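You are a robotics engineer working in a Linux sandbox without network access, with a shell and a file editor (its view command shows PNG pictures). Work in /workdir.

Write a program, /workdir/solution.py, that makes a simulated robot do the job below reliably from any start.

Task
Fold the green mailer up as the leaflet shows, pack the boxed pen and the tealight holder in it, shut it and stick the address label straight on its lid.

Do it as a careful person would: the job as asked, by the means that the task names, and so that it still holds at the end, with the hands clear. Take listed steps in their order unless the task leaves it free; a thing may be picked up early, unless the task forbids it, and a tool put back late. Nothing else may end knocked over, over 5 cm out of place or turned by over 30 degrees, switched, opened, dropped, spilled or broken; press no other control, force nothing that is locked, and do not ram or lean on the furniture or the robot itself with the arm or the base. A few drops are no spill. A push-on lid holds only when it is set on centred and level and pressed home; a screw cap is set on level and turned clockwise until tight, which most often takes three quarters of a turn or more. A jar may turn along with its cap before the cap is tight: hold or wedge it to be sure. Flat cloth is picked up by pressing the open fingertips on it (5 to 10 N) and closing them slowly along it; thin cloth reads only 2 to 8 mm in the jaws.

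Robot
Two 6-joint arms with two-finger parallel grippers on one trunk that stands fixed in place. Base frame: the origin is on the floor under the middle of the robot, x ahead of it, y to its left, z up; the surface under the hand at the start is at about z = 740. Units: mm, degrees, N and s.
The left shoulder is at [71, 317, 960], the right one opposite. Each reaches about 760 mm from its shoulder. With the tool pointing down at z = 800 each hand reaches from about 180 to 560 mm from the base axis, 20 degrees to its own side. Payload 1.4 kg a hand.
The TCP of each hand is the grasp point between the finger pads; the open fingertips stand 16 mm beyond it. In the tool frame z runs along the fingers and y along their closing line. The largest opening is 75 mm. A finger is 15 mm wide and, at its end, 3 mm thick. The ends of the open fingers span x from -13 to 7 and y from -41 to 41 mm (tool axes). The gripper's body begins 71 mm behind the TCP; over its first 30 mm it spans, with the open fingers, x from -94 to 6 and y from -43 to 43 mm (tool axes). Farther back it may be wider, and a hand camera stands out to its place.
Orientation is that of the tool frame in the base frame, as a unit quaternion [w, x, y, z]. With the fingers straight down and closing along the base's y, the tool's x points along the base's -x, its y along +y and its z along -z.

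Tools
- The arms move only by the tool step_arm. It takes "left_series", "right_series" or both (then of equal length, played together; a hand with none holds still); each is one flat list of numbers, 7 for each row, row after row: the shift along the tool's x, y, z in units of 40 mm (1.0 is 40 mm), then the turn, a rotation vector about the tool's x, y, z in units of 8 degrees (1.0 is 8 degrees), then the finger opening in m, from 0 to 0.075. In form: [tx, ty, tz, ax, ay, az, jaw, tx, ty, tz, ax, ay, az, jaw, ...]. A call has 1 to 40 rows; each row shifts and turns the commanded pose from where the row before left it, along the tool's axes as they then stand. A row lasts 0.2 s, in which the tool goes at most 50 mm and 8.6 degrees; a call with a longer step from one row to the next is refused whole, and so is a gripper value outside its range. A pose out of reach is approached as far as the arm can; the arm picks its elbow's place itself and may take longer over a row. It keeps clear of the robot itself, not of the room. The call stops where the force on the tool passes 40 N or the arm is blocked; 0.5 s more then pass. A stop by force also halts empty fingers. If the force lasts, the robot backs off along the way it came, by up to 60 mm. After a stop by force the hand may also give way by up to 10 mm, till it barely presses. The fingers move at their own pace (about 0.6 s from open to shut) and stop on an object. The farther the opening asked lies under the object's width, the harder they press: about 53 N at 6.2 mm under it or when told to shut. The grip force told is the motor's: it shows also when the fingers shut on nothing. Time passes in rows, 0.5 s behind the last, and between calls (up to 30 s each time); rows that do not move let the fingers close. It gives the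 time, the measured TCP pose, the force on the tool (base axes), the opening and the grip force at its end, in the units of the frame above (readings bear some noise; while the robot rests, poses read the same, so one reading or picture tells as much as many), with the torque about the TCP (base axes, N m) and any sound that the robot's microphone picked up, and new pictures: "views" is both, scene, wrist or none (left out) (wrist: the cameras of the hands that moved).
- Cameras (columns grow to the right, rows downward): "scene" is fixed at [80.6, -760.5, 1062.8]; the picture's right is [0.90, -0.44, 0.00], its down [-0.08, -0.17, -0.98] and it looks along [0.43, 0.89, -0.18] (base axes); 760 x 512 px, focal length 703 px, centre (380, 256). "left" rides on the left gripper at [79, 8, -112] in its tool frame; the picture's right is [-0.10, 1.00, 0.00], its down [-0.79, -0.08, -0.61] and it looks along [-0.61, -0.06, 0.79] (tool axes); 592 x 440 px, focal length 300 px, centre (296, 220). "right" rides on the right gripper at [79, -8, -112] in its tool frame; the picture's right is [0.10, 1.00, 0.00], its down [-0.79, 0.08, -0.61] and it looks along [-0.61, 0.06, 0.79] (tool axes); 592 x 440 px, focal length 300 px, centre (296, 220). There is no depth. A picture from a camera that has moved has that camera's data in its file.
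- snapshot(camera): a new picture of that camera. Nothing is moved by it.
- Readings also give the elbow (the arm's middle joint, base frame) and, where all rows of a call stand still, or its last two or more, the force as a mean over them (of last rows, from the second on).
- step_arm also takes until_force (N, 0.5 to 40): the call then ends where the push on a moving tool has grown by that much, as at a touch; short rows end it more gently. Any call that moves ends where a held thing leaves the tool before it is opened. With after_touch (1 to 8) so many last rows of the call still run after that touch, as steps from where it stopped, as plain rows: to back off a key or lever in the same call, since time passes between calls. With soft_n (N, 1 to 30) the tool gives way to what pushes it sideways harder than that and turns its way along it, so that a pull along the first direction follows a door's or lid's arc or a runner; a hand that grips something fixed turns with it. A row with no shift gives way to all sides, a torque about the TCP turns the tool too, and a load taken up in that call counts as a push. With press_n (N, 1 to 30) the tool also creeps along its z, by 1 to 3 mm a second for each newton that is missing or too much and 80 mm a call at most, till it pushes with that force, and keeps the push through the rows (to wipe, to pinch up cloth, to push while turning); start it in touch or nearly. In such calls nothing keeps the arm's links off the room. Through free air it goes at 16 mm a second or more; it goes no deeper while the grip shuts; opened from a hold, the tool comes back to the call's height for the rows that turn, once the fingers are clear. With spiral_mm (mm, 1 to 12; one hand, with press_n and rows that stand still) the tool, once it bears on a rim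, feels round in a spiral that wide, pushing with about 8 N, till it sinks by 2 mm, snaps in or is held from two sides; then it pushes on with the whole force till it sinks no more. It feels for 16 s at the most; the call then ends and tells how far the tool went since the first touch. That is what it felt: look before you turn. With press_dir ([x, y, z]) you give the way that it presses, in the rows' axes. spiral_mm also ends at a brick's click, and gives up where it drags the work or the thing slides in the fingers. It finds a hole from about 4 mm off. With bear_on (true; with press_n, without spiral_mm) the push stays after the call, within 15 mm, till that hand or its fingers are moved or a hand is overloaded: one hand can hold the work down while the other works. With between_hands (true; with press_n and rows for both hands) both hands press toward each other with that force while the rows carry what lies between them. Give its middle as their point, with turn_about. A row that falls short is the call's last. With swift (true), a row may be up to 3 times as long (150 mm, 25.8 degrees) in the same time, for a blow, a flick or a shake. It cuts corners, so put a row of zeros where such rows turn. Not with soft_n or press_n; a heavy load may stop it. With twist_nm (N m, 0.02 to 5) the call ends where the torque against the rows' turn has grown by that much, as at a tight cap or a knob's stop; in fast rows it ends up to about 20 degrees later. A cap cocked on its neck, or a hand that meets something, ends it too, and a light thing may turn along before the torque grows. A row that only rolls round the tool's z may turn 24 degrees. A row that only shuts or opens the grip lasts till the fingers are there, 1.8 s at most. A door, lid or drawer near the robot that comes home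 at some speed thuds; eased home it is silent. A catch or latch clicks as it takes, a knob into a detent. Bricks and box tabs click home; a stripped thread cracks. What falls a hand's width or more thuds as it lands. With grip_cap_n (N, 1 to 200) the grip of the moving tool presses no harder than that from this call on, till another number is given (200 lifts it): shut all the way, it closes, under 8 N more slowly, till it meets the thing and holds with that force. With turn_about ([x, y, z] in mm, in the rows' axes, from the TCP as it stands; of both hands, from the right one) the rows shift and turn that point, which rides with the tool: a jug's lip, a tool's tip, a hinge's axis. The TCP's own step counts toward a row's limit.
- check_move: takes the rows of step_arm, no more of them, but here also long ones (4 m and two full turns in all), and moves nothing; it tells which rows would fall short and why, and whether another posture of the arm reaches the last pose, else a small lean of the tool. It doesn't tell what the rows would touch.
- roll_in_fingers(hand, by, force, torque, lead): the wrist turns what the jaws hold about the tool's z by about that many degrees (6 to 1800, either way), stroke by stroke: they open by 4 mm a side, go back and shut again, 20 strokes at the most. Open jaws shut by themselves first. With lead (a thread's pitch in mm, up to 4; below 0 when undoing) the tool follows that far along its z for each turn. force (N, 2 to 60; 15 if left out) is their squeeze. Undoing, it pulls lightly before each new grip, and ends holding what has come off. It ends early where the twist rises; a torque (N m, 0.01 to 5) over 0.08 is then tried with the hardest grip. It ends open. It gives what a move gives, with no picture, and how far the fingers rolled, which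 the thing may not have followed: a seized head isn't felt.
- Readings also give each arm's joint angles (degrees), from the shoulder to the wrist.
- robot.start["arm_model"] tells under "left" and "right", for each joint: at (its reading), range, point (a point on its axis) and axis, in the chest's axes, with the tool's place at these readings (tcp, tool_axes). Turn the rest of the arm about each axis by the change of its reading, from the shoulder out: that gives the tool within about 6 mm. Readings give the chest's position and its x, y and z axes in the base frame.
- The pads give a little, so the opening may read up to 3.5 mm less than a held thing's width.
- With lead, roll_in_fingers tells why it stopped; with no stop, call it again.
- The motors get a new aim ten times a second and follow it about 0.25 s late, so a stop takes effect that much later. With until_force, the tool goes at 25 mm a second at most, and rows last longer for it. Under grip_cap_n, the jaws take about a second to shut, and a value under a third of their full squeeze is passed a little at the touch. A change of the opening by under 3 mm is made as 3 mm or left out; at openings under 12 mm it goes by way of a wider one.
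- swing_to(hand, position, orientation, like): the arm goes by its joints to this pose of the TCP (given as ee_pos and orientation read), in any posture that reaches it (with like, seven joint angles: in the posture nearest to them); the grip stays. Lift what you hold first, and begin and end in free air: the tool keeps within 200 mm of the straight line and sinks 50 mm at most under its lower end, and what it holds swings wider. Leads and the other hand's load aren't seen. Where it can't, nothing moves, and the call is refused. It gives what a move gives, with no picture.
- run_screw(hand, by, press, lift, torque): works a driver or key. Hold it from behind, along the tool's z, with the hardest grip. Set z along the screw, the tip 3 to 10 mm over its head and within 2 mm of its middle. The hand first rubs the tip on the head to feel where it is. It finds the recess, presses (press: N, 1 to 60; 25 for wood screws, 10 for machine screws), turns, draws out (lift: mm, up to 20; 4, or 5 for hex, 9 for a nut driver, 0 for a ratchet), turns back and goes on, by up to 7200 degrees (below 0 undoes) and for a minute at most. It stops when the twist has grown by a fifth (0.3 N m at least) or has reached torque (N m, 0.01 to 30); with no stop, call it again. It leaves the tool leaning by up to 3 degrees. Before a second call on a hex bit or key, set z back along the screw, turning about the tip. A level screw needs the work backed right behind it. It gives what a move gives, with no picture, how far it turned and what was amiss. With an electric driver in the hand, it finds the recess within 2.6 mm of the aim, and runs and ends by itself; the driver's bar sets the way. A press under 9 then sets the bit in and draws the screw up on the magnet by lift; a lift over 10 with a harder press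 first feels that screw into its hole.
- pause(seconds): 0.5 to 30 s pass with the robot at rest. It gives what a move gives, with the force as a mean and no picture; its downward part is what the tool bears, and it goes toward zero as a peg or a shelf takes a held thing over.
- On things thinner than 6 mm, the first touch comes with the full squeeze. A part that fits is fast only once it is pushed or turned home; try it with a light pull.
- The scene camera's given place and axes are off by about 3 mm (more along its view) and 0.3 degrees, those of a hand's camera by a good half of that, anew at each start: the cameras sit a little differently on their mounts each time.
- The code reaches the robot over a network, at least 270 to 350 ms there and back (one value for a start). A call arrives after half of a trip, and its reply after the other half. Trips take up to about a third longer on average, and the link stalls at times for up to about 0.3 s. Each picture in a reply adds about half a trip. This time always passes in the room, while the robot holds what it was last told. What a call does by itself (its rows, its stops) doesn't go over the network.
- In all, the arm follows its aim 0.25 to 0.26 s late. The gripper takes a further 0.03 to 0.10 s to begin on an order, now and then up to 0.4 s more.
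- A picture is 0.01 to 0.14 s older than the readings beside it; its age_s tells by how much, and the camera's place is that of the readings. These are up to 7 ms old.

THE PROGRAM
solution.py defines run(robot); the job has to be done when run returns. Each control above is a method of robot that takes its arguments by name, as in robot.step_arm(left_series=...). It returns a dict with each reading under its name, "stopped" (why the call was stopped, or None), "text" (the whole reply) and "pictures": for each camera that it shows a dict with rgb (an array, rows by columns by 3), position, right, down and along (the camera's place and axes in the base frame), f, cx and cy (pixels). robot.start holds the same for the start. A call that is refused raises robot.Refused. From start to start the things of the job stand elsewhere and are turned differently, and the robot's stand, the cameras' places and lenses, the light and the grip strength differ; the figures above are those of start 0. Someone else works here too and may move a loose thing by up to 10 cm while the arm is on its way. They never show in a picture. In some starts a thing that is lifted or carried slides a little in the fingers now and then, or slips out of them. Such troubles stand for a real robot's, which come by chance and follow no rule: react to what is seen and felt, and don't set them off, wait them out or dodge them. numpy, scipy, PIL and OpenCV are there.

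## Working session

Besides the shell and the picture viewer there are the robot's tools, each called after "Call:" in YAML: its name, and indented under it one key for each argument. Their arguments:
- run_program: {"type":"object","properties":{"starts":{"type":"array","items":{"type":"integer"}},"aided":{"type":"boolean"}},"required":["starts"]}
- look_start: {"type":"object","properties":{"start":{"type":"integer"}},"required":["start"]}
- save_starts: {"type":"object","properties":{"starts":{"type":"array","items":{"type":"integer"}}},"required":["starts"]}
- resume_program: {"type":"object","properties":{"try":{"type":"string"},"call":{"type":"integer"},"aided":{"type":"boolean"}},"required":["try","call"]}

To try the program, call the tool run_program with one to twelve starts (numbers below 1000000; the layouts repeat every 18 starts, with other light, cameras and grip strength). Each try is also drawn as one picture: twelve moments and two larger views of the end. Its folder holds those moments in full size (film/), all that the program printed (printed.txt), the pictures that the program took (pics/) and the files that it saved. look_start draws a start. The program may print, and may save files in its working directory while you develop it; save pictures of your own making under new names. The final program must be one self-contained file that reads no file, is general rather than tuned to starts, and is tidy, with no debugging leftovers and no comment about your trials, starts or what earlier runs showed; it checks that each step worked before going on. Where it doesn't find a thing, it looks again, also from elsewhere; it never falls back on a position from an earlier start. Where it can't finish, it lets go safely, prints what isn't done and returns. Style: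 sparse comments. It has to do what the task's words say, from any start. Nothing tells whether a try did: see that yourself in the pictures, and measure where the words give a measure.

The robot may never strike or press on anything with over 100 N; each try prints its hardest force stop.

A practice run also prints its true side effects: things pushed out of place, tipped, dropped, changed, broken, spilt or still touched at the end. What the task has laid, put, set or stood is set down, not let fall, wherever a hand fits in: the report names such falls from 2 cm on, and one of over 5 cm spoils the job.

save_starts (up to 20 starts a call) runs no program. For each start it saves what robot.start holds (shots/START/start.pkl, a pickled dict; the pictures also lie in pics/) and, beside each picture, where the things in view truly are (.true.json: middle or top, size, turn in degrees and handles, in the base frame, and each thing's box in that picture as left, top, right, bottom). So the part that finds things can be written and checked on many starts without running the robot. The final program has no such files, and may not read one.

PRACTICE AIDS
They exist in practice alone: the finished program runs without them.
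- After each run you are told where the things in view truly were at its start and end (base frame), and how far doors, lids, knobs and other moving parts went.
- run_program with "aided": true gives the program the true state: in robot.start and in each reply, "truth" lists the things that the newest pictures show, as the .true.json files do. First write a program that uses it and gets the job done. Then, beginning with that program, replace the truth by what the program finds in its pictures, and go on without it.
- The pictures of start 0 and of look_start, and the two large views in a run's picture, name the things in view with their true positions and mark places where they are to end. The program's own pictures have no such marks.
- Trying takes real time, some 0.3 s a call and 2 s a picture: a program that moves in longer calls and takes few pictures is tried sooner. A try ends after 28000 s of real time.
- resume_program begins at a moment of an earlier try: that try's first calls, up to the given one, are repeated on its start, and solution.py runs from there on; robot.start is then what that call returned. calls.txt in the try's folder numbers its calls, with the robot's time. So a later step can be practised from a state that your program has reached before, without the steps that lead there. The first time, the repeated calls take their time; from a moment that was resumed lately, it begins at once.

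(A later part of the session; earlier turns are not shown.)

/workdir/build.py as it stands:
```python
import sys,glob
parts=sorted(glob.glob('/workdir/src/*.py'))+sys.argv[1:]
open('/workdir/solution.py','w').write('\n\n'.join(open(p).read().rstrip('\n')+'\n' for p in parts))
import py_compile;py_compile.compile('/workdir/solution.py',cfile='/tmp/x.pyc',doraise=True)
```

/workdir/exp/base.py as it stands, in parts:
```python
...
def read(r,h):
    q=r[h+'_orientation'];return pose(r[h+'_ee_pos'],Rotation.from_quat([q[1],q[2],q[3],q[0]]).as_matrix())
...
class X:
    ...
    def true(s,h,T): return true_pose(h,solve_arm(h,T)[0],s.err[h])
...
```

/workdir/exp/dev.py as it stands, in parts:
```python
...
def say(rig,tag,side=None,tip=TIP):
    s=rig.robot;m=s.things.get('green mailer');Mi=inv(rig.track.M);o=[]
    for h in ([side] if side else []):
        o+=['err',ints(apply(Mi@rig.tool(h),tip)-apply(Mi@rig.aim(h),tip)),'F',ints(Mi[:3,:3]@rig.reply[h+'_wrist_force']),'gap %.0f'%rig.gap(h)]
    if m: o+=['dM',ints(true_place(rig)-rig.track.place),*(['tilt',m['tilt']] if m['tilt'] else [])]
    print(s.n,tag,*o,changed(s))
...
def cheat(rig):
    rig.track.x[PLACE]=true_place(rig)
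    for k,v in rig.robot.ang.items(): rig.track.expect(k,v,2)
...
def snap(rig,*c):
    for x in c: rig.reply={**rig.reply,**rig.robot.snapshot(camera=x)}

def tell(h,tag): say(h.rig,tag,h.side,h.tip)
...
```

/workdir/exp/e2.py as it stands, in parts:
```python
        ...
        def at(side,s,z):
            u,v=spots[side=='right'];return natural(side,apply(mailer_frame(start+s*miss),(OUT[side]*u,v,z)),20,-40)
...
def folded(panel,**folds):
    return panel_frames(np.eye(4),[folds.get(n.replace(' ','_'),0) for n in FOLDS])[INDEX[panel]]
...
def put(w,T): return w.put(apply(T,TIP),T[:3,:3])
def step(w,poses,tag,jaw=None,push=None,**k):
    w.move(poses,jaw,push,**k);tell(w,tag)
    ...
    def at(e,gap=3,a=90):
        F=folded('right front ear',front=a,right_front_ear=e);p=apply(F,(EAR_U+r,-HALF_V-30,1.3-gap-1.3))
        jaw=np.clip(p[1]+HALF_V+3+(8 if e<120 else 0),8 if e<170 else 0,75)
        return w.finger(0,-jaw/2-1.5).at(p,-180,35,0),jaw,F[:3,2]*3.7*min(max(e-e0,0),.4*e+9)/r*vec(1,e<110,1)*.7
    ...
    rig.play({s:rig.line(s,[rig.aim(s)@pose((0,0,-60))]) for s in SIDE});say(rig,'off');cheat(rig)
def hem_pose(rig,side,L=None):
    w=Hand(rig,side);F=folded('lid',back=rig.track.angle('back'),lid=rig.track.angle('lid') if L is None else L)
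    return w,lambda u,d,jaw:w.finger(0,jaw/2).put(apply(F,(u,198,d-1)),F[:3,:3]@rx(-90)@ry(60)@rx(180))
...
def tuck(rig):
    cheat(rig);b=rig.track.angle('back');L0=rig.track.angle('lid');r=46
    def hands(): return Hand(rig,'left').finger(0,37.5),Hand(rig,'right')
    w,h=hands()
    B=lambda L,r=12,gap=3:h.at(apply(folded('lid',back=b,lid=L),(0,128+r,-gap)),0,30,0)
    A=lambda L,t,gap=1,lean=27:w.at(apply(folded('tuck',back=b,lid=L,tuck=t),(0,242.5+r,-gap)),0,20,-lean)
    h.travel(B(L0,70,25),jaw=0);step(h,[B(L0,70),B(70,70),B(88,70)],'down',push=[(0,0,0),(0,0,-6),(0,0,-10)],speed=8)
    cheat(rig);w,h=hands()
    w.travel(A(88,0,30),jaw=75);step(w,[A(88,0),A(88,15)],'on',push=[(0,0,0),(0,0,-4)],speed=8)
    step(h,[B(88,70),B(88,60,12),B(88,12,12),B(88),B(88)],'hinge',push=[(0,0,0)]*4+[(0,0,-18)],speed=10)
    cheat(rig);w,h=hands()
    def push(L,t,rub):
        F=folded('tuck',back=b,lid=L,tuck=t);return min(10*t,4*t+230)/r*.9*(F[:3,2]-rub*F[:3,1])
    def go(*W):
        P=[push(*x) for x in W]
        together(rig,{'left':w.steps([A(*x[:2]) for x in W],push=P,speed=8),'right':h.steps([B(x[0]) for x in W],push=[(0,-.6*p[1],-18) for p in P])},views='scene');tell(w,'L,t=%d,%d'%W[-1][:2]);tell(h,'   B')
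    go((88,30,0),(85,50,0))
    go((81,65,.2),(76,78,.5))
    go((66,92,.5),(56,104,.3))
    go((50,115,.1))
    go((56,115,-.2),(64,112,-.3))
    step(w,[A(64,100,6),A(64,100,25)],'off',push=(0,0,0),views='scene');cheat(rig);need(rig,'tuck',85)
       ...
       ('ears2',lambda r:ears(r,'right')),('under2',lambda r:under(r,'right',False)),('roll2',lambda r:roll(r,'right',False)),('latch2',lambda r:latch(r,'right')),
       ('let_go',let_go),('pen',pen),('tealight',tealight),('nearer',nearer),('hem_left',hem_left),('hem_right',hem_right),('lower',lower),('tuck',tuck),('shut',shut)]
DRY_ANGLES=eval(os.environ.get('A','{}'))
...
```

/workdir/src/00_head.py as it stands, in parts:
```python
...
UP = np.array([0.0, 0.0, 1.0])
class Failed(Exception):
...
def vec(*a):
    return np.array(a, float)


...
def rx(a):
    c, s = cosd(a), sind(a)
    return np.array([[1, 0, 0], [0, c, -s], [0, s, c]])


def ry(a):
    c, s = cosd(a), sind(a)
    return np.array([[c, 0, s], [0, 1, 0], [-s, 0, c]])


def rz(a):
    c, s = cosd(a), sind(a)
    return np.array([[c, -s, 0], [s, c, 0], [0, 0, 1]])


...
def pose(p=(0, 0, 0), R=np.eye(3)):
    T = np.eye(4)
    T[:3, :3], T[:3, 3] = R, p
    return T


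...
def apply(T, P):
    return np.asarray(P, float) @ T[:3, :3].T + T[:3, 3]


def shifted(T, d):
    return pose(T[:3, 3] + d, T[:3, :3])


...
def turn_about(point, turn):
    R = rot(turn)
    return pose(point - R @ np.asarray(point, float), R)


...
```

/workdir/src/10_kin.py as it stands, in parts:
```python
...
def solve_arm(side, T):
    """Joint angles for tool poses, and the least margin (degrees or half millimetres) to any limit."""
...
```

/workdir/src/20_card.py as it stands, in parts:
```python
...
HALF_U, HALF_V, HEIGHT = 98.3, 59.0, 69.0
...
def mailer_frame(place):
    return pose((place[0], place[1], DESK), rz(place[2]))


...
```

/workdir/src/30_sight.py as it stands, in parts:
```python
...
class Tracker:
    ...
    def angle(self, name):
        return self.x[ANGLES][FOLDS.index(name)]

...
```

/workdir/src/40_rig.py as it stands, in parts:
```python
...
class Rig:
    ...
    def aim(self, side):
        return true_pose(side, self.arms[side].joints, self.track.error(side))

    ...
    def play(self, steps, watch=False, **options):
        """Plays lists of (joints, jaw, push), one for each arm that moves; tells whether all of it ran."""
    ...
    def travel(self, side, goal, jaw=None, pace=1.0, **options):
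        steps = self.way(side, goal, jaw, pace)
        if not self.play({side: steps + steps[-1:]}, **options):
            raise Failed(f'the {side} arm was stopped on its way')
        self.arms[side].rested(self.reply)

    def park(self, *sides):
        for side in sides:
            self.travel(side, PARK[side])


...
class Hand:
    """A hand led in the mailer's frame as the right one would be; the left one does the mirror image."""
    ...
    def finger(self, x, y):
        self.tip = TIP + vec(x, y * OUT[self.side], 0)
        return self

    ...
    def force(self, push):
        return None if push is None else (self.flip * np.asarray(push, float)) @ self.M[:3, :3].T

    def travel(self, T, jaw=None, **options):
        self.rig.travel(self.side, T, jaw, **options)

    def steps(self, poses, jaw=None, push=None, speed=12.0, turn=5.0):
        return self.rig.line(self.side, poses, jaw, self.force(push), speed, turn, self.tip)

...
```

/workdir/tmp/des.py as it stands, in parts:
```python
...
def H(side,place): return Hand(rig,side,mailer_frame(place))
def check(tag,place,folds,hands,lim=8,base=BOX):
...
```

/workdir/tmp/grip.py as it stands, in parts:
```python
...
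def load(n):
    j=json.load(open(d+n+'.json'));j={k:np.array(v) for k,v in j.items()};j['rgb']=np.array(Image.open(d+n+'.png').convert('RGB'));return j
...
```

Call:
resume_program:
  try: "067_start3"
  call: 193
  aided: true

```text
start 3: the program ran to its end; ended at 475 s after 4 calls; force stops 0; side effects: ml box lid is still touched; picture: runs/068_start3/film.png
truly, at the start (base frame, mm): green mailer middle [384.0, -3.0, 741.0], turned -75.0 degrees; boxed pen middle [456.0, 402.0, 758.0], turned -58.0 degrees; green mailer inside top [387.0, -2.0, 743.0], turned -75.0 degrees; tealight holder middle [388.0, 339.0, 759.0], turned -60.0 degrees; address label middle [360.0, -433.0, 815.0], turned -111.0 degrees; green mailer right front ear middle [326.0, -144.0, 741.0], turned to -0.0 degrees (shut 90.0, open 0.0); green mailer front wall middle [294.0, -27.0, 741.0], turned to 0.0 degrees (shut 90.0, open 0.0); green mailer right outer wall middle [418.0, -131.0, 741.0], turned to -0.0 degrees (shut 90.0, open 0.0); green mailer left inner wall middle [330.0, 198.0, 741.0], turned to 0.0 degrees (shut 90.0, open 0.0); green mailer left wall top middle [339.0, 162.0, 741.0], turned to 0.0 degrees (shut 90.0, open 0.0); green mailer right wall top middle [428.0, -168.0, 741.0], turned to 0.0 degrees (shut 90.0, open 0.0); green mailer left outer wall middle [349.0, 126.0, 741.0], turned to -0.0 degrees (shut 90.0, open 0.0); green mailer right inner wall middle [437.0, -204.0, 741.0], turned to 0.0 degrees (shut 90.0, open 0.0); green mailer left back ear middle [441.0, 138.0, 741.0], turned to 0.0 degrees (shut 90.0, open 0.0); green mailer left front ear middle [263.0, 91.0, 741.0], turned to -0.0 degrees (shut 90.0, open 0.0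); green mailer right back ear middle [504.0, -96.0, 741.0], turned to 0.0 degrees (shut 90.0, open 0.0)
truly, at the end (base frame, mm): green mailer middle [379.0, 0.0, 741.0], turned -83.0 degrees; boxed pen middle [413.0, 0.0, 752.0], turned -86.0 degrees; tealight holder middle [360.0, -1.0, 753.0], turned -83.0 degrees; address label middle [360.0, -433.0, 815.0], turned -111.0 degrees; green mailer lid middle [380.0, 0.0, 811.0], turned to 88.6 degrees (shut 90.0, open 0.0); green mailer tuck flap middle [292.0, -11.0, 812.0], turned to -0.1 degrees (shut 90.0, open 0.0); green mailer front wall middle [320.0, -7.0, 776.0], turned to 89.8 degrees (shut 90.0, open 0.0); green mailer back wall middle [437.0, 7.0, 776.0], turned to 90.8 degrees (shut 90.0, open 0.0); green mailer right wall top middle [391.0, -94.0, 811.0], turned to 81.4 degrees (shut 90.0, open 0.0); green mailer right lid wing middle [390.0, -85.0, 785.0], turned to 93.7 degrees (shut 90.0, open 0.0); green mailer right inner wall middle [391.0, -91.0, 778.0], turned to 97.9 degrees (shut 90.0, open 0.0); green mailer left lid wing middle [369.0, 81.0, 786.0], turned to 103.2 degrees (shut 90.0, open 0.0); green mailer right outer wall middle [392.0, -98.0, 776.0], turned to 89.7 degrees (shut 90.0, open 0.0); green mailer right front ear middle [359.0, -98.0, 775.0], turned to 89.5 degrees (shut 90.0, open 0.0); green mailer left wall top middle [367.0, 94.0, 811.0], turned to 78.5 degrees (shut 90.0, open 0.0); green mailer left inner wall middle [368.0, 91.0, 778.0], turned to 100.7 degrees (shut 90.0, open 0.0)
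truly, parts that move: green mailer right front ear turns from 90 (shut) to 0 (open) degrees: -0 at the start, -0 to 89.5 on the way, 89.5 at the end; green mailer front wall turns from 90 (shut) to 0 (open) degrees: 0 at the start, 0 to 89.8 on the way, 89.8 at the end; green mailer right outer wall turns from 90 (shut) to 0 (open) degrees: -0 at the start, -0 to 89.7 on the way, 89.7 at the end; green mailer left inner wall turns from 90 (shut) to 0 (open) degrees: 0 at the start, 0 to 100.7 on the way, 100.7 at the end; green mailer left wall top turns from 90 (shut) to 0 (open) degrees: 0 at the start, 0 to 78.6 on the way, 78.5 at the end; green mailer right wall top turns from 90 (shut) to 0 (open) degrees: 0 at the start, 0 to 81.4 on the way, 81.4 at the end; green mailer left outer wall turns from 90 (shut) to 0 (open) degrees: -0 at the start, -0 to 89.7 on the way, 89.7 at the end; green mailer right inner wall turns from 90 (shut) to 0 (open) degrees: 0 at the start, 0 to 98 on the way, 97.9 at the end
resume 464.7_[3 off 0.3
195 down err 1,1,-2 F 0,3,12 gap 0 dM -1,-1,0 Rfe=89 front=89 Ro=89 Li=100 Lt=78 Rt=81 Lo=89 Ri=97 Lbe=89 Lfe=89 Rbe=89 Lw=103 back=91 lid=88 Rw=93
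   ! 197 left hand out of reach, approached as far as the arm can: row 1 (row 1: the arm would meet the other arm; short by 6.0 mm and 0.0 degrees)
ERROR Failed('the left arm was stopped') tuck:1274 step:1076 move:837
```

```bash
cd /workdir && python3 - <<'E'
s=open('exp/e2.py').read()
a=s.index("    h.travel(B(L0,70,25)");b=s.index("    cheat(rig);w,h=hands()\n    def push")
s=s[:a]+'''    h.travel(B(L0,12,45),jaw=0);w.travel(A(L0,0,20),jaw=75);step(w,[A(L0,0),A(70,6),A(88,15)],'on',push=[(0,0,0),(0,0,-2),(0,0,-3.5)],speed=8)
    cheat(rig);w,h=hands()
    step(h,[B(88,12,12),B(88),B(88)],'hinge',push=[(0,0,0)]*2+[(0,0,-18)],speed=10)
'''+s[b:]
s=s.replace("(0,128+r,-gap)),0,30,0)","(10,128+r,-gap)),0,35,5)").replace("(0,242.5+r,-gap)),0,20,-lean)","(5,242.5+r,-gap)),0,25,-lean)")
open('exp/e2.py','w').write(s)
E
python3 build.py exp/dev.py exp/e2.py && cat > tmp/d4.py <<'E'
exec(open('/workdir/tmp/des.py').read())
W={'left wing':93,'right wing':93}
for place in ((385,0,-86),):
    for L,t in ((50,0),(88,15),(85,50),(76,78),(66,92),(50,115),(64,112)):
        w=H('left',place).finger(0,37.5);h=H('right',place)
        T=w.at(apply(folded('tuck',back=89,lid=L,tuck=t),(5,242.5+46,-1)),0,25,-27)
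        B=h.at(apply(folded('lid',back=89,lid=L),(10,128+12,-3)),0,35,5)
        check('  L%d t%d'%(L,t),place,{'lid':L,'tuck':t,**W},{'left':(T,75),'right':(B,0)},lim=8)
E
python3 tmp/d4.py
```

```text
  L50 t0 L ik63 f-:tuck=-1 R ik39 f+:lid=-1 f-:lid=1 f-:back=7 arms 6 f+-body
  L88 t15 L ik44 f-:tuck=-1 R ik42 f+:lid=-0 f-:lid=-0 f-:back=8 arms 56 f+-body
  L85 t50 L ik44 f+:lid=3 f-:tuck=-1 R ik42 f+:lid=-0 f-:lid=-0 f-:back=8 arms 47 f+-body
  L76 t78 L ik47 f+:lid=1 f-:tuck=-0 R ik41 f+:lid=-0 f-:lid=0 f-:back=7 arms 33 f+-body
  L66 t92 L ik50 f-:tuck=-0 f-:front=4 R ik41 f+:lid=-1 f-:lid=0 f-:back=7 arms 23 f+-body
  L50 t115 L ik55 f-:tuck=0 R ik39 f+:lid=-1 f-:lid=1 f-:back=7 arms 2 f+-body
  L64 t112 L ik52 f-:tuck=0 R ik40 f+:lid=-1 f-:lid=0 f-:back=7 arms 8 f+-body
```

Call:
resume_program:
  try: "067_start3"
  call: 193
  aided: true

```text
start 3: the program ran to its end; ended at 488 s after 10 calls; force stops 0; side effects: ml box flap is still touched; ml box back is still touched; picture: runs/069_start3/film.png
truly, at the start (base frame, mm): green mailer middle [384.0, -3.0, 741.0], turned -75.0 degrees; boxed pen middle [456.0, 402.0, 758.0], turned -58.0 degrees; green mailer inside top [387.0, -2.0, 743.0], turned -75.0 degrees; tealight holder middle [388.0, 339.0, 759.0], turned -60.0 degrees; address label middle [360.0, -433.0, 815.0], turned -111.0 degrees; green mailer right front ear middle [326.0, -144.0, 741.0], turned to -0.0 degrees (shut 90.0, open 0.0); green mailer front wall middle [294.0, -27.0, 741.0], turned to 0.0 degrees (shut 90.0, open 0.0); green mailer right outer wall middle [418.0, -131.0, 741.0], turned to -0.0 degrees (shut 90.0, open 0.0); green mailer left inner wall middle [330.0, 198.0, 741.0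], turned to 0.0 degrees (shut 90.0, open 0.0); green mailer left wall top middle [339.0, 162.0, 741.0], turned to 0.0 degrees (shut 90.0, open 0.0); green mailer right wall top middle [428.0, -168.0, 741.0], turned to 0.0 degrees (shut 90.0, open 0.0); green mailer left outer wall middle [349.0, 126.0, 741.0], turned to -0.0 degrees (shut 90.0, open 0.0); green mailer right inner wall middle [437.0, -204.0, 741.0], turned to 0.0 degrees (shut 90.0, open 0.0); green mailer left back ear middle [441.0, 138.0, 741.0], turned to 0.0 degrees (shut 90.0, open 0.0); green mailer left front ear middle [263.0, 91.0, 741.0], turned to -0.0 degrees (shut 90.0, open 0.0); green mailer right back ear middle [504.0, -96.0, 741.0], turned to 0.0 degrees (shut 90.0, open 0.0)
truly, at the end (base frame, mm): address label middle [360.0, -433.0, 815.0], turned -111.0 degrees; green mailer back wall middle [427.0, -14.0, 776.0], turned to 91.1 degrees (shut 90.0, open 0.0); green mailer lid middle [369.0, -7.0, 812.0], turned to 86.9 degrees (shut 90.0, open 0.0); green mailer tuck flap middle [289.0, 3.0, 794.0], turned to 42.5 degrees (shut 90.0, open 0.0); green mailer front wall middle [311.0, 0.0, 776.0], turned to 91.0 degrees (shut 90.0, open 0.0); green mailer left wall top middle [380.0, 88.0, 811.0], turned to 78.6 degrees (shut 90.0, open 0.0); green mailer right back ear middle [390.0, -105.0, 774.0], turned to 89.5 degrees (shut 90.0, open 0.0); green mailer right lid wing middle [359.0, -92.0, 787.0], turned to 93.7 degrees (shut 90.0, open 0.0); green mailer right inner wall middle [359.0, -98.0, 778.0], turned to 97.9 degrees (shut 90.0, open 0.0); green mailer left outer wall middle [381.0, 91.0, 776.0], turned to 89.7 degrees (shut 90.0, open 0.0); green mailer right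 outer wall middle [358.0, -105.0, 776.0], turned to 89.7 degrees (shut 90.0, open 0.0); green mailer right wall top middle [358.0, -101.0, 811.0], turned to 81.4 degrees (shut 90.0, open 0.0); mailer leaflet middle [795.0, -154.0, 873.0], turned -90.0 degrees; order board middle [413.0, 376.0, 744.0], turned -60.0 degrees; label feeder middle [397.0, -448.0, 777.0], turned -111.0 degrees
truly, parts that move: green mailer right front ear turns from 90 (shut) to 0 (open) degrees: -0 at the start, -0 to -0 on the way, -0 at the end; green mailer front wall turns from 90 (shut) to 0 (open) degrees: 0 at the start, 0 to 91.2 on the way, 91 at the end; green mailer right outer wall turns from 90 (shut) to 0 (open) degrees: -0 at the start, -0 to 89.7 on the way, 89.7 at the end; green mailer left inner wall turns from 90 (shut) to 0 (open) degrees: 0 at the start, 0 to 100.7 on the way, 100.7 at the end; green mailer left wall top turns from 90 (shut) to 0 (open) degrees: 0 at the start, 0 to 78.6 on the way, 78.6 at the end; green mailer right wall top turns from 90 (shut) to 0 (open) degrees: 0 at the start, 0 to 81.4 on the way, 81.4 at the end; green mailer left outer wall turns from 90 (shut) to 0 (open) degrees: -0 at the start, -0 to 89.7 on the way, 89.7 at the end; green mailer right inner wall turns from 90 (shut) to 0 (open) degrees: 0 at the start, 0 to 97.9 on the way, 97.9 at the end
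resume 464.7_[3 off 0.3
196 on err -4,-4,-5 F 0,0,3 gap 75 dM 0,0,0 Rfe=89 front=89 Ro=89 Li=100 Lt=78 Rt=81 Lo=89 Ri=97 Lbe=89 Lfe=89 Rbe=89 Lw=103 back=91 lid=88 Rw=93 tuck=7
197 hinge err 20,1,-44 F 2,-2,5 gap 0 dM 0,0,0 tuck=26
198 L,t=85,50 err -3,-4,-1 F -4,-10,9 gap 75 dM 0,0,0 tuck=49
198    B err 19,0,-45 F 2,6,6 gap 0 dM 0,0,0 
199 L,t=76,78 err -11,-3,-3 F 2,-6,-2 gap 75 dM 0,0,0 lid=85 tuck=58
199    B err 19,0,-47 F 1,8,7 gap 0 dM 0,0,0 
   ! 200 left hand out of reach, approached as far as the arm can: row 3 (row 3: the arm would meet the other arm; short by 3.0 mm and 0.0 degrees)
200 L,t=56,104 err 0,0,0 F 4,-3,-2 gap 75 dM 0,0,0 lid=84 tuck=55
200    B err 0,0,0 F 2,5,3 gap 0 dM 0,0,0 
   ! 201 left hand out of reach, approached as far as the arm can: row 1 (row 1: the arm would meet the other arm; short by 17.0 mm and 2.0 degrees) right hand out of reach, approached as far as the arm can: row 1 (row 1: the arm would meet the other arm; short by 11.0 mm and 2.0 degrees)
201 L,t=50,115 err 0,0,0 F -1,-7,0 gap 75 dM 0,0,0 lid=86 tuck=42
201    B err 0,0,0 F 3,5,4 gap 0 dM 0,0,0 
   ! 202 left hand out of reach, approached as far as the arm can: row 1 (row 1: the arm would meet the other arm; short by 17.0 mm and 2.0 degrees) right hand out of reach, approached as far as the arm can: row 1 (row 1: the arm would meet the other arm; short by 11.0 mm and 2.0 degrees)
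202 L,t=64,112 err 0,0,0 F -2,-7,1 gap 75 dM 0,0,0 
202    B err 0,0,0 F 2,6,5 gap 0 dM 0,0,0 
   ! 203 left hand out of reach, approached as far as the arm can: row 1 (row 1: the arm would meet the other arm; short by 10.0 mm and 2.0 degrees)
ERROR Failed('the left arm was stopped') tuck:1286 step:1076 move:837
```

```bash
cd /workdir && cat > tmp/d5.py <<'E'
exec(open('/workdir/tmp/des.py').read())
def hemT(w,L,u,d,jaw,out,v=198):
    F=folded('lid',back=89,lid=L);return w.finger(0,-jaw/2).put(apply(F,(u,v,d-1)),F[:3,:3]@rx(-90)@ry(out)@rz(180)@rx(180))
for place in ((388,0,-90),(420,0,-90),(400,0,-100),(400,0,-80)):
 for out in (55,65):
  print(place,out)
  for L,u,d,jaw,wg in ((0,170,15,30,0),(0,132,-14,0,0),(0,88,46,54,90),(0,38,7,8,170),(45,38,7,8,170),(45,150,20,28,93),(62,38,7,8,170)):
        w=H('left',place);T=hemT(w,L,u,d,jaw,out)
        check(' L%d u%d %s'%(L,u,solve_arm('left',T)[0][3:]),place,{'left wing':wg,'right wing':93,'lid':L,'tuck':120*(u==38)},{'left':(T,jaw)},lim=3)
E
python3 tmp/d5.py
```

```text
(388, 0, -90) 55
 L0 u170 [ 54.  -54.4  78.7] L ik34
 L0 u132 [ 46.6 -55.   88.3] L ik30
 L0 u88 [ 31.1 -54.7  99.8] L ik18 f+:Lw=1
 L0 u38 [ 22.8 -53.3 111.4] L ik7(j6) f+:Lw=-1 f+:tuck=-1 f-:lid=2 f-:Lw=2
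 L45 u38 [-49.5 -42.1 106.1] L ik12(j6) f+:Lw=-1 f+:tuck=-1 f-:lid=2 f-:Lw=2
 L45 u150 [-27.7 -58.3  83.2] L ik30
 L62 u38 [-79.9 -38.5 101.1] L ik8(j4) f+:Lw=-1 f+:tuck=-1 f-:lid=2 f-:Lw=2
(388, 0, -90) 65
 L0 u170 [ 57.1 -63.7  72. ] L ik24
 L0 u132 [ 45.5 -64.9  84.6] L ik23
 L0 u88 [ 23.9 -64.7 100. ] L ik18 f+:Lw=-0
 L0 u38 [  9.9 -62.9 115.4] L ik3(j6) f+:Lw=-1 f-:lid=2 f-:Lw=2
 L45 u38 [-55.4 -54.  107.1] L ik11(j6) f+:Lw=-1 f-:lid=2 f-:Lw=2
 L45 u150 [-21.9 -68.9  77.4] L ik19
 L62 u38 [-80.3 -51.4 101.5] L ik8(j4) f+:Lw=-1 f-:lid=2 f-:Lw=2
(420, 0, -90) 55
 L0 u170 [ 58.5 -54.4  79.6] L ik30
 L0 u132 [ 51.8 -55.   88.4] L ik30
 L0 u88 [ 36.2 -54.8  99.1] L ik19 f+:Lw=1
 L0 u38 [ 28.8 -53.5 109.9] L ik8(j6) f+:Lw=-1 f+:tuck=-1 f-:lid=2 f-:Lw=2
 L45 u38 [-43.9 -43.4 104.9] L ik13(j6) f+:Lw=-1 f+:tuck=-1 f-:lid=2 f-:Lw=2
 L45 u150 [-24.2 -57.9  84. ] L ik30
 L62 u38 [-72.9 -40.2 100.2] L ik15 f+:Lw=-1 f+:tuck=-1 f-:lid=2 f-:Lw=2
(420, 0, -90) 65
 L0 u170 [ 61.6 -63.9  73.2] L ik24
 L0 u132 [ 50.8 -64.9  85. ] L ik23
 L0 u88 [ 29.5 -64.8  99.2] L ik19 f+:Lw=-0
 L0 u38 [ 16.7 -63.2 113.7] L ik4(j6) f+:Lw=-1 f-:lid=2 f-:Lw=2
 L45 u38 [-49. -55. 106.] L ik12(j6) f+:Lw=-1 f-:lid=2 f-:Lw=2
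 L45 u150 [-18.7 -68.6  78.7] L ik19
 L62 u38 [-73.2 -52.7 100.7] L ik15(j4) f+:Lw=-1 f-:lid=2 f-:Lw=2
(400, 0, -100) 55
 L0 u170 [ 78.5 -52.6  67.4] L ik10(j4)
 L0 u132 [ 72.1 -53.9  75.3] L ik16
 L0 u88 [ 55.4 -54.8  83.9] L ik33 f+:Lw=1
 L0 u38 [ 46.9 -54.9  95.2] L ik23 f+:Lw=-1 f+:tuck=-1 f-:lid=2 f-:Lw=2
 L45 u38 [-31.2 -52.3  94.5] L ik24 f+:Lw=-1 f+:tuck=-1 f-:lid=2 f-:Lw=2
 L45 u150 [  0.1 -63.1  66.9] L ik25
 L62 u38 [-63.2 -51.4  93.2] L ik25 f+:Lw=-1 f+:tuck=-1 f-:lid=2 f-:Lw=2
(400, 0, -100) 65
 L0 u170 [ 86.9 -61.   58.5] L ik1(j4)
 L0 u132 [ 77.8 -63.1  68. ] L ik10(j4)
 L0 u88 [ 56.7 -64.5  78.9] L ik23 f+:Lw=-0
 L0 u38 [ 42.3 -65.   94.3] L ik23 f+:Lw=-1 f-:lid=2 f-:Lw=2
 L45 u38 [-31.7 -63.4  93.5] L ik24 f+:Lw=-1 f-:lid=2 f-:Lw=2
 L45 u150 [ 17.5 -72.   53.4] L ik16
 L62 u38 [-60.5 -63.   92.4] L ik25 f+:Lw=-1 f-:lid=2 f-:Lw=2
(400, 0, -80) 55
 L0 u170 [ 34.4 -55.   92.7] L ik25
 L0 u132 [ 26.6 -54.4 102.9] L ik15
 L0 u88 [ 11.3 -52.4 116. ] L ik2(j6) f+:Lw=1
 L0 u38 [  5.3 -49.6 125.9] L ik-8(j6) f+:Lw=-1 f+:tuck=-1 f-:lid=2 f-:Lw=2
 L45 u38 [-59.8 -30.8 114.7] L ik3(j6) f+:Lw=-1 f+:tuck=-1 f-:lid=2 f-:Lw=2
 L45 u150 [-50.3 -49.9  97.7] L ik19
 L62 u38 [-88.  -24.8 106.7] L ik-0(j4) f+:Lw=-1 f+:tuck=-1 f-:lid=2 f-:Lw=2
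(400, 0, -80) 65
 L0 u170 [ 30.8 -65.   90.1] L ik23
 L0 u132 [ 17.7 -64.4 104.1] L ik14(j6)
 L0 u88 [ -4.1 -61.8 120.9] L ik-3(j6) f+:Lw=-0
 L0 u38 [-13.2 -58.1 132.7] L ik-15(j6) f+:Lw=-1 f-:lid=2 f-:Lw=2
 L45 u38 [-68.6 -43.1 115.8] L ik2(j6) f+:Lw=-1 f-:lid=2 f-:Lw=2
 L45 u150 [-53.4 -61.8  96.6] L ik21
 L62 u38 [-90.5 -38.8 107. ] L ik-3(j4) f+:Lw=-1 f-:lid=2 f-:Lw=2
```

```bash
cd /workdir && cat > tmp/d5.py <<'E'
exec(open('/workdir/tmp/des.py').read())
def hemT(w,L,u,d,jaw,out=58,v=202):
    F=folded('lid',back=89,lid=L);return w.finger(0,-jaw/2).put(apply(F,(u,v,d-1)),F[:3,:3]@rx(-90)@ry(out)@rz(180)@rx(180))
def corner(w,L,t,jaw,lean,r=42,u=35):
    return w.finger(0,jaw/2).at(apply(folded('tuck',back=89,lid=L,tuck=t),(u,242.5+r,-1)),0,25,-lean)
for place in ((400,0,-98),(420,0,-98)):
  print(place)
  for L,t,jaw,lean,hold in ((48,0,75,18,1),(48,40,75,18,1),(48,80,70,18,1),(48,120,42,18,1),(66,120,42,36,0)):
        T=hemT(H('left',place),L,50,7,8)
        check(' L%d t%d'%(L,t),place,{'left wing':170 if hold else 93,'right wing':93,'lid':L,'tuck':t},{**({'left':(T,8)} if hold else {}),'right':(corner(H('right',place),L,t,jaw,lean),jaw)},lim=5)
E
python3 tmp/d5.py
```

```text
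(400, 0, -98)
 L48 t0 L ik24 f+:Lw=-1 f+:lid=3 f-:lid=2 f-:Lw=2 R ik54 f+:tuck=-1 arms 100 cam-f+
 L48 t40 L ik24 f+:Lw=-1 f+:lid=3 f-:lid=2 f-:Lw=2 R ik60 f+:tuck=-1 arms 91 cam-f+
 L48 t80 L ik24 f+:Lw=-1 f+:lid=3 f-:lid=2 f-:Lw=2 R ik59 f+:tuck=-1 arms 84 f--f-
 L48 t120 L ik24 f+:Lw=-1 f+:tuck=1 f-:lid=2 f-:Lw=2 R ik58 f+:tuck=0 f-:lid=-1 arms 76 f--f-
 L66 t120 R ik42 f+:tuck=1 f-:lid=-1
(420, 0, -98)
 L48 t0 L ik24 f+:Lw=-1 f+:lid=3 f-:lid=2 f-:Lw=2 R ik54 f+:tuck=-1 arms 100 cam-f+
 L48 t40 L ik24 f+:Lw=-1 f+:lid=3 f-:lid=2 f-:Lw=2 R ik60 f+:tuck=-1 arms 91 cam-f+
 L48 t80 L ik24 f+:Lw=-1 f+:lid=3 f-:lid=2 f-:Lw=2 R ik63 f+:tuck=-1 arms 84 f--f-
 L48 t120 L ik24 f+:Lw=-1 f+:tuck=1 f-:lid=2 f-:Lw=2 R ik62 f+:tuck=0 f-:lid=-1 arms 76 f--f-
 L66 t120 R ik45 f+:tuck=1 f-:lid=-1
```

```bash
cd /workdir && python3 - <<'E'
s=open('exp/e2.py').read()
a=s.index('def hem_pose(');b=s.index('STEPS=[')
s=s[:a]+'''def hem_pose(rig,side,L=None,M=None):
    w=Hand(rig,side,M);F=folded('lid',back=rig.track.angle('back'),lid=rig.track.angle('lid') if L is None else L);up=side=='left'
    return w,lambda u,d,jaw:w.finger(0,jaw/2*(-1 if up else 1)).put(apply(F,(u,201,d-1)),F[:3,:3]@rx(-90)@ry(58)@rz(180*up)@rx(180))
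def hem(rig,side):
    cheat(rig);w,at=hem_pose(rig,side)
    w.travel(shifted(at(132,-18,0),w.force((40,0,25))),jaw=0);step(w,[at(132,-14,0)],'behind')
    def go(tag,*W): step(w,[at(*x[:3]) for x in W],tag,jaw=[x[2] for x in W],push=[(-x[3],-x[4],0) for x in W],speed=8)
    go('w=60',(131,0,0,0,1),(125,24,26,.7,2.2),(110,41,47,1.5,1.8))
    go('w=135',(88,45,53,2.5,.5),(65,40,48,3,0),(50,32,40,2.5,-1))
    go('shut',(48,22,28,0,0),(48,8,9,0,0),(48,7,0,0,0),(48,7,0,0,0));cheat(rig)
def need(rig,name,least):
    if rig.robot.ang[name]<least: raise Failed(name)
def take_lid(rig,side):
    cheat(rig);w,at=hem_pose(rig,side)
    w.travel(at(170,15,30),jaw=30);step(w,[at(50,15,30)],'in');step(w,[at(50,2,3)]*3,'shut',jaw=0);cheat(rig)
    w,at=hem_pose(rig,side,0,mailer_frame((405,0,-98)));step(w,[at(50,2,3)],'moved');rig.holder=side;cheat(rig)
def unhem(rig,side,to=130):
    w,at=hem_pose(rig,side);W=((48,16,22),(48,16,22),(80,20,28),(to,20,28))
    step(w,[at(*x) for x in W],'open',jaw=[x[2] for x in W],push=(0,0,0),views='scene');cheat(rig)
def hem_left(rig):
    take_lid(rig,'right');hem(rig,'left');need(rig,'left wing',150)
def hem_right(rig):
    rig.holder=None;unhem(rig,'right',175);rig.holder='left';hem(rig,'right');need(rig,'right wing',150);rig.holder=None;unhem(rig,'right',150)
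def lower(rig):
    cheat(rig);P=[]
    for L in (0,16,32,48): h,at=hem_pose(rig,'left',L);P.append(at(48,7,8))
    step(h,P,'L=48',push=(0,0,-9),speed=8);cheat(rig)
def together(rig,steps,**k):
    n=max(map(len,steps.values()));return rig.play({side:[s[int(round(i))] for i in np.linspace(0,len(s)-1,n)] for side,s in steps.items()},**k)
def corner(rig,L,t,jaw,gap=1,r=42,M=None):
    return Hand(rig,'right',M).finger(0,jaw/2).at(apply(folded('tuck',back=rig.track.angle('back'),lid=L,tuck=t),(25,242.5+r,-gap)),0,22,30-L)
def bend(rig):
    cheat(rig);L=rig.track.angle('lid');w=Hand(rig,'right').finger(0,37.5);h=Hand(rig,'left');H=rig.aim('left')
    w.travel(corner(rig,L,0,75,25),jaw=75);step(w,[corner(rig,L,0,75,4)],'over')
    def push(t,share): return folded('tuck',back=90,lid=L,tuck=t)[:3,2]*min(10*t,4*t+230)/42*share
    def go(*W):
        P=[push(t,s) for t,j,s in W];J=[x[1] for x in W]
        together(rig,{'right':w.steps([corner(rig,L,t,j) for t,j,s in W],J,P,speed=8),'left':h.steps([H]*len(W),push=[vec(0,-p[1],-9) for p in P])},views='both');tell(w,'t=%d'%W[-1][0]);tell(h,'   L')
    go((15,75,1),(30,75,1),(45,75,1))
    go((60,75,1),(75,75,1),(90,75,1))
    go((105,66,1),(118,52,.9))
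    go((120,44,.5),(120,42,0),(120,42,0));rig.L=L
def tuck(rig):
    M=rig.track.M;cheat(rig);unhem(rig,'left',150);w=Hand(rig,'right');L=rig.L;T=rig.aim('right')
    hinge=apply(rig.track.M,(0,HALF_V,HEIGHT));L0=rig.track.angle('lid')
    for A in ((54,60),(66,70)): step(w,[turn_about(hinge,rig.track.M[:3,0]*(a-L0))@T for a in A],'L=%d'%A[-1],push=(0,0,-4),speed=6,views='both')
    T=rig.aim('right');step(w,[T,T,T@pose((0,0,-50))],'off',jaw=[60,62,62],push=(0,0,0),views='scene');cheat(rig);need(rig,'tuck',85)
def shut(rig):
    cheat(rig);w=Hand(rig,'right');b=rig.track.angle('back');L0=rig.track.angle('lid')
    at=lambda L,up=0:w.at(apply(folded('lid',back=b,lid=L),(0,220,-up)),0,25,-10)
    w.travel(at(L0,25),jaw=0);step(w,[at(L0,3),at(80),at(86)],'down',push=[(0,0,0),(0,0,-8),(0,0,-12)],speed=6)
    step(w,[at(92)]*2,'home',push=(0,0,-20));step(w,[at(90),at(90,50)],'off',push=(0,0,0));rig.park('right','left');snap(rig,'scene');say(rig,'end');print(rig.robot.ang)
'''+s[b:]
s=s.replace("('tuck',tuck),","('bend',bend),('tuck',tuck),")
open('exp/e2.py','w').write(s)
E
python3 build.py exp/dev.py exp/e2.py && A="{'back':88,'front':88}" python3 dry.py hem_left 405,2,-98 | tail -1
```

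```text
(405, 2, -98) hem_left FAILED the left arm does not reach there @hem:1233
```

Call:
resume_program:
  try: "060_start3"
  call: 166
  aided: true

```text
start 3: the program ran to its end; ended at 490 s after 34 calls; force stops 0; side effects: none; picture: runs/070_start3/film.png
truly, at the start (base frame, mm): green mailer middle [384.0, -3.0, 741.0], turned -75.0 degrees; boxed pen middle [456.0, 402.0, 758.0], turned -58.0 degrees; green mailer inside top [387.0, -2.0, 743.0], turned -75.0 degrees; tealight holder middle [388.0, 339.0, 759.0], turned -60.0 degrees; address label middle [360.0, -433.0, 815.0], turned -111.0 degrees; green mailer right front ear middle [326.0, -144.0, 741.0], turned to -0.0 degrees (shut 90.0, open 0.0); green mailer front wall middle [294.0, -27.0, 741.0], turned to 0.0 degrees (shut 90.0, open 0.0); green mailer right outer wall middle [418.0, -131.0, 741.0], turned to -0.0 degrees (shut 90.0, open 0.0); green mailer left inner wall middle [330.0, 198.0, 741.0], turned to 0.0 degrees (shut 90.0, open 0.0); green mailer left wall top middle [339.0, 162.0, 741.0], turned to 0.0 degrees (shut 90.0, open 0.0); green mailer right wall top middle [428.0, -168.0, 741.0], turned to 0.0 degrees (shut 90.0, open 0.0); green mailer left outer wall middle [349.0, 126.0, 741.0], turned to -0.0 degrees (shut 90.0, open 0.0); green mailer right inner wall middle [437.0, -204.0, 741.0], turned to 0.0 degrees (shut 90.0, open 0.0); green mailer left back ear middle [441.0, 138.0, 741.0], turned to 0.0 degrees (shut 90.0, open 0.0); green mailer left front ear middle [263.0, 91.0, 741.0], turned to -0.0 degrees (shut 90.0, open 0.0); green mailer right back ear middle [504.0, -96.0, 741.0], turned to 0.0 degrees (shut 90.0, open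 0.0)
truly, at the end (base frame, mm): green mailer middle [395.0, -3.0, 741.0], turned -87.0 degrees; boxed pen middle [429.0, -6.0, 752.0], turned -90.0 degrees; tealight holder middle [376.0, -2.0, 753.0], turned -88.0 degrees; address label middle [360.0, -433.0, 815.0], turned -111.0 degrees; label feeder middle [397.0, -448.0, 777.0], turned -111.0 degrees; order board middle [413.0, 376.0, 744.0], turned -60.0 degrees; green mailer right wall top middle [400.0, -98.0, 811.0], turned to 81.4 degrees (shut 90.0, open 0.0); green mailer left wall top middle [391.0, 92.0, 811.0], turned to 78.6 degrees (shut 90.0, open 0.0); green mailer left front ear middle [358.0, 90.0, 775.0], turned to 89.5 degrees (shut 90.0, open 0.0); green mailer right outer wall middle [400.0, -102.0, 776.0], turned to 89.7 degrees (shut 90.0, open 0.0); green mailer left outer wall middle [391.0, 95.0, 776.0], turned to 89.7 degrees (shut 90.0, open 0.0); green mailer right inner wall middle [400.0, -95.0, 778.0], turned to 97.9 degrees (shut 90.0, open 0.0); green mailer left inner wall middle [391.0, 88.0, 778.0], turned to 100.7 degrees (shut 90.0, open 0.0); green mailer left lid wing middle [393.0, 78.0, 783.0], turned to 103.2 degrees (shut 90.0, open 0.0); green mailer front wall middle [336.0, -6.0, 776.0], turned to 89.3 degrees (shut 90.0, open 0.0); green mailer lid middle [396.0, -3.0, 808.0], turned to 91.5 degrees (shut 90.0, open 0.0)
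truly, parts that move: green mailer right front ear turns from 90 (shut) to 0 (open) degrees: -0 at the start, -0 to 89.5 on the way, 89.5 at the end; green mailer front wall turns from 90 (shut) to 0 (open) degrees: 0 at the start, 0 to 89.5 on the way, 89.3 at the end; green mailer right outer wall turns from 90 (shut) to 0 (open) degrees: -0 at the start, -0 to 89.7 on the way, 89.7 at the end; green mailer left inner wall turns from 90 (shut) to 0 (open) degrees: 0 at the start, 0 to 100.7 on the way, 100.7 at the end; green mailer left wall top turns from 90 (shut) to 0 (open) degrees: 0 at the start, 0 to 78.7 on the way, 78.6 at the end; green mailer right wall top turns from 90 (shut) to 0 (open) degrees: 0 at the start, 0 to 81.4 on the way, 81.4 at the end; green mailer left outer wall turns from 90 (shut) to 0 (open) degrees: -0 at the start, -0 to 89.7 on the way, 89.7 at the end; green mailer right inner wall turns from 90 (shut) to 0 (open) degrees: 0 at the start, 0 to 98 on the way, 97.9 at the end
resume 402.1_[3 off 0.2
168 in err -1,-2,1 F 1,2,0 gap 30 dM 0,0,0 Rfe=89 front=89 Ro=89 Li=100 Lt=78 Rt=81 Lo=89 Ri=98 Lbe=89 Lfe=89 Rbe=89 back=89
169 shut err -1,-2,0 F 1,0,0 gap 2 dM 0,-1,0 
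170 moved err -2,-2,-1 F -1,-3,0 gap 2 dM 15,-5,-8 
172 behind err -1,0,-1 F -3,8,-1 gap 0 dM 0,-1,0 
173 w=60 err 0,0,-2 F -3,6,-2 gap 47 dM -5,-2,1 Lw=56
174 w=135 err 1,-1,1 F -1,-4,0 gap 40 dM 0,-2,0 Lw=138
175 shut err -1,1,1 F -2,3,1 gap 7 dM -4,-2,1 Lw=172
== hem_left done: call 175 t 427
176 open err 0,-1,0 F -1,-3,0 gap 29 dM 1,-2,1 
178 behind err 0,-1,-1 F 0,1,-3 gap 0 dM 0,0,0 
179 w=60 err 1,-1,-2 F 2,6,1 gap 47 dM -3,0,-1 Rw=58
180 w=135 err 0,-2,0 F 3,-3,0 gap 40 dM -1,-1,0 Rw=143
181 shut err 1,-1,-1 F 1,3,0 gap 7 dM -3,-1,0 Rw=172
182 open err 0,-1,-1 F -2,-7,0 gap 26 dM 1,-1,1 Rw=92
== hem_right done: call 182 t 444
183 L=48 err 0,0,-1 F 0,2,4 gap 6 dM 4,-4,3 back=91 lid=48
== lower done: call 183 t 448
185 over err 0,-1,0 F -2,2,1 gap 75 dM 0,0,0 
186 t=45 err 1,-5,-13 F -2,2,6 gap 75 dM 0,0,0 lid=54 tuck=40
186    L err -1,-5,-8 F 0,-3,4 gap 7 dM 0,0,0 
187 t=90 err 5,-2,-13 F -1,-6,1 gap 75 dM 0,-1,1 tuck=84
187    L err 2,-9,-9 F -2,6,4 gap 7 dM 0,-1,1 
188 t=118 err 8,6,-3 F 3,-10,-2 gap 52 dM 1,-3,3 lid=53 tuck=115
188    L err 3,-10,-8 F 0,6,7 gap 7 dM 1,-3,3 
189 t=120 err 6,1,1 F -1,2,2 gap 41 dM 0,-2,3 
189    L err 1,-4,-5 F 0,-4,8 gap 7 dM 0,-2,3 
== bend done: call 189 t 461
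190 open err 0,0,1 F 2,-1,1 gap 28 dM 2,6,0 Lw=103 tuck=112
191 L=60 err 2,-2,-4 F -2,2,4 gap 41 dM 0,0,0 lid=64 tuck=109
192 L=70 err 2,-3,-4 F 0,0,7 gap 41 dM 0,0,0 lid=74
193 off err 1,0,1 F -2,2,-1 gap 63 dM 2,1,0 lid=72 tuck=102
== tuck done: call 193 t 472
195 down err 5,-5,-9 F -2,2,11 gap 0 dM -2,-2,1 lid=91 tuck=88
196 home err 5,-6,-1 F 3,-4,25 gap 0 dM -2,-2,1 
197 off err 1,0,0 F 0,-2,-1 gap 0 dM -2,-1,1 
200 end dM -2,-1,1 
{'right front ear': 89.5, 'front': 89.3, 'right outer': 89.7, 'left inner': 100.7, 'left top': 78.6, 'right top': 81.4, 'left outer': 89.7, 'right inner': 97.9, 'left back ear': 89.5, 'left front ear': 89.5, 'right back ear': 89.5, 'left wing': 103.2, 'back': 90.8, 'lid': 91.5, 'right wing': 92.2, 'tuck': 88.1}
== shut done: call 200 t 489
```

```bash
cd /workdir
python3 - <<'E'
import cv2,numpy as np,glob
a=cv2.imread(sorted(glob.glob('runs/070_start3/pics/*scene.png'))[-1])
b=cv2.resize(a[150:400,440:760],None,fx=3,fy=3,interpolation=cv2.INTER_CUBIC)
c=cv2.resize(a[370:512,380:620],None,fx=4,fy=4,interpolation=cv2.INTER_CUBIC)
cv2.imwrite('/tmp/m.png',np.vstack([b,c]))
E
python3 - <<'E'
import json,glob
for f in sorted(glob.glob('/workdir/shots/3/pics/*scene*.true.json')):
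    for t in json.load(open(f)) if isinstance(json.load(open(f)),list) else json.load(open(f)).get('things',[]):
        if 'label' in t['name'] or 'pen' in t['name'] or 'tea' in t['name'] or 'board' in t['name']: print(t)
E
```

```text
{'name': 'boxed pen', 'centre': [456.0, 402.0, 758.0], 'size': [135.0, 40.0, 19.0], 'yaw': -58.0, 'tilt': 0, 'foot_top_z': [749.0, 768.0], 'box': [224, 270, 291, 290]}
{'name': 'tealight holder', 'centre': [388.0, 339.0, 759.0], 'size': [56.0, 56.0, 20.0], 'yaw': -60.0, 'tilt': 0, 'foot_top_z': [749.0, 769.0], 'box': [217, 281, 248, 299]}
{'name': 'address label', 'centre': [360.0, -433.0, 815.0], 'size': [64.0, 86.0, 0.0], 'yaw': -111.0, 'tilt': 0, 'foot_top_z': [814.0, 816.0], 'box': [404, 397, 518, 434]}
```

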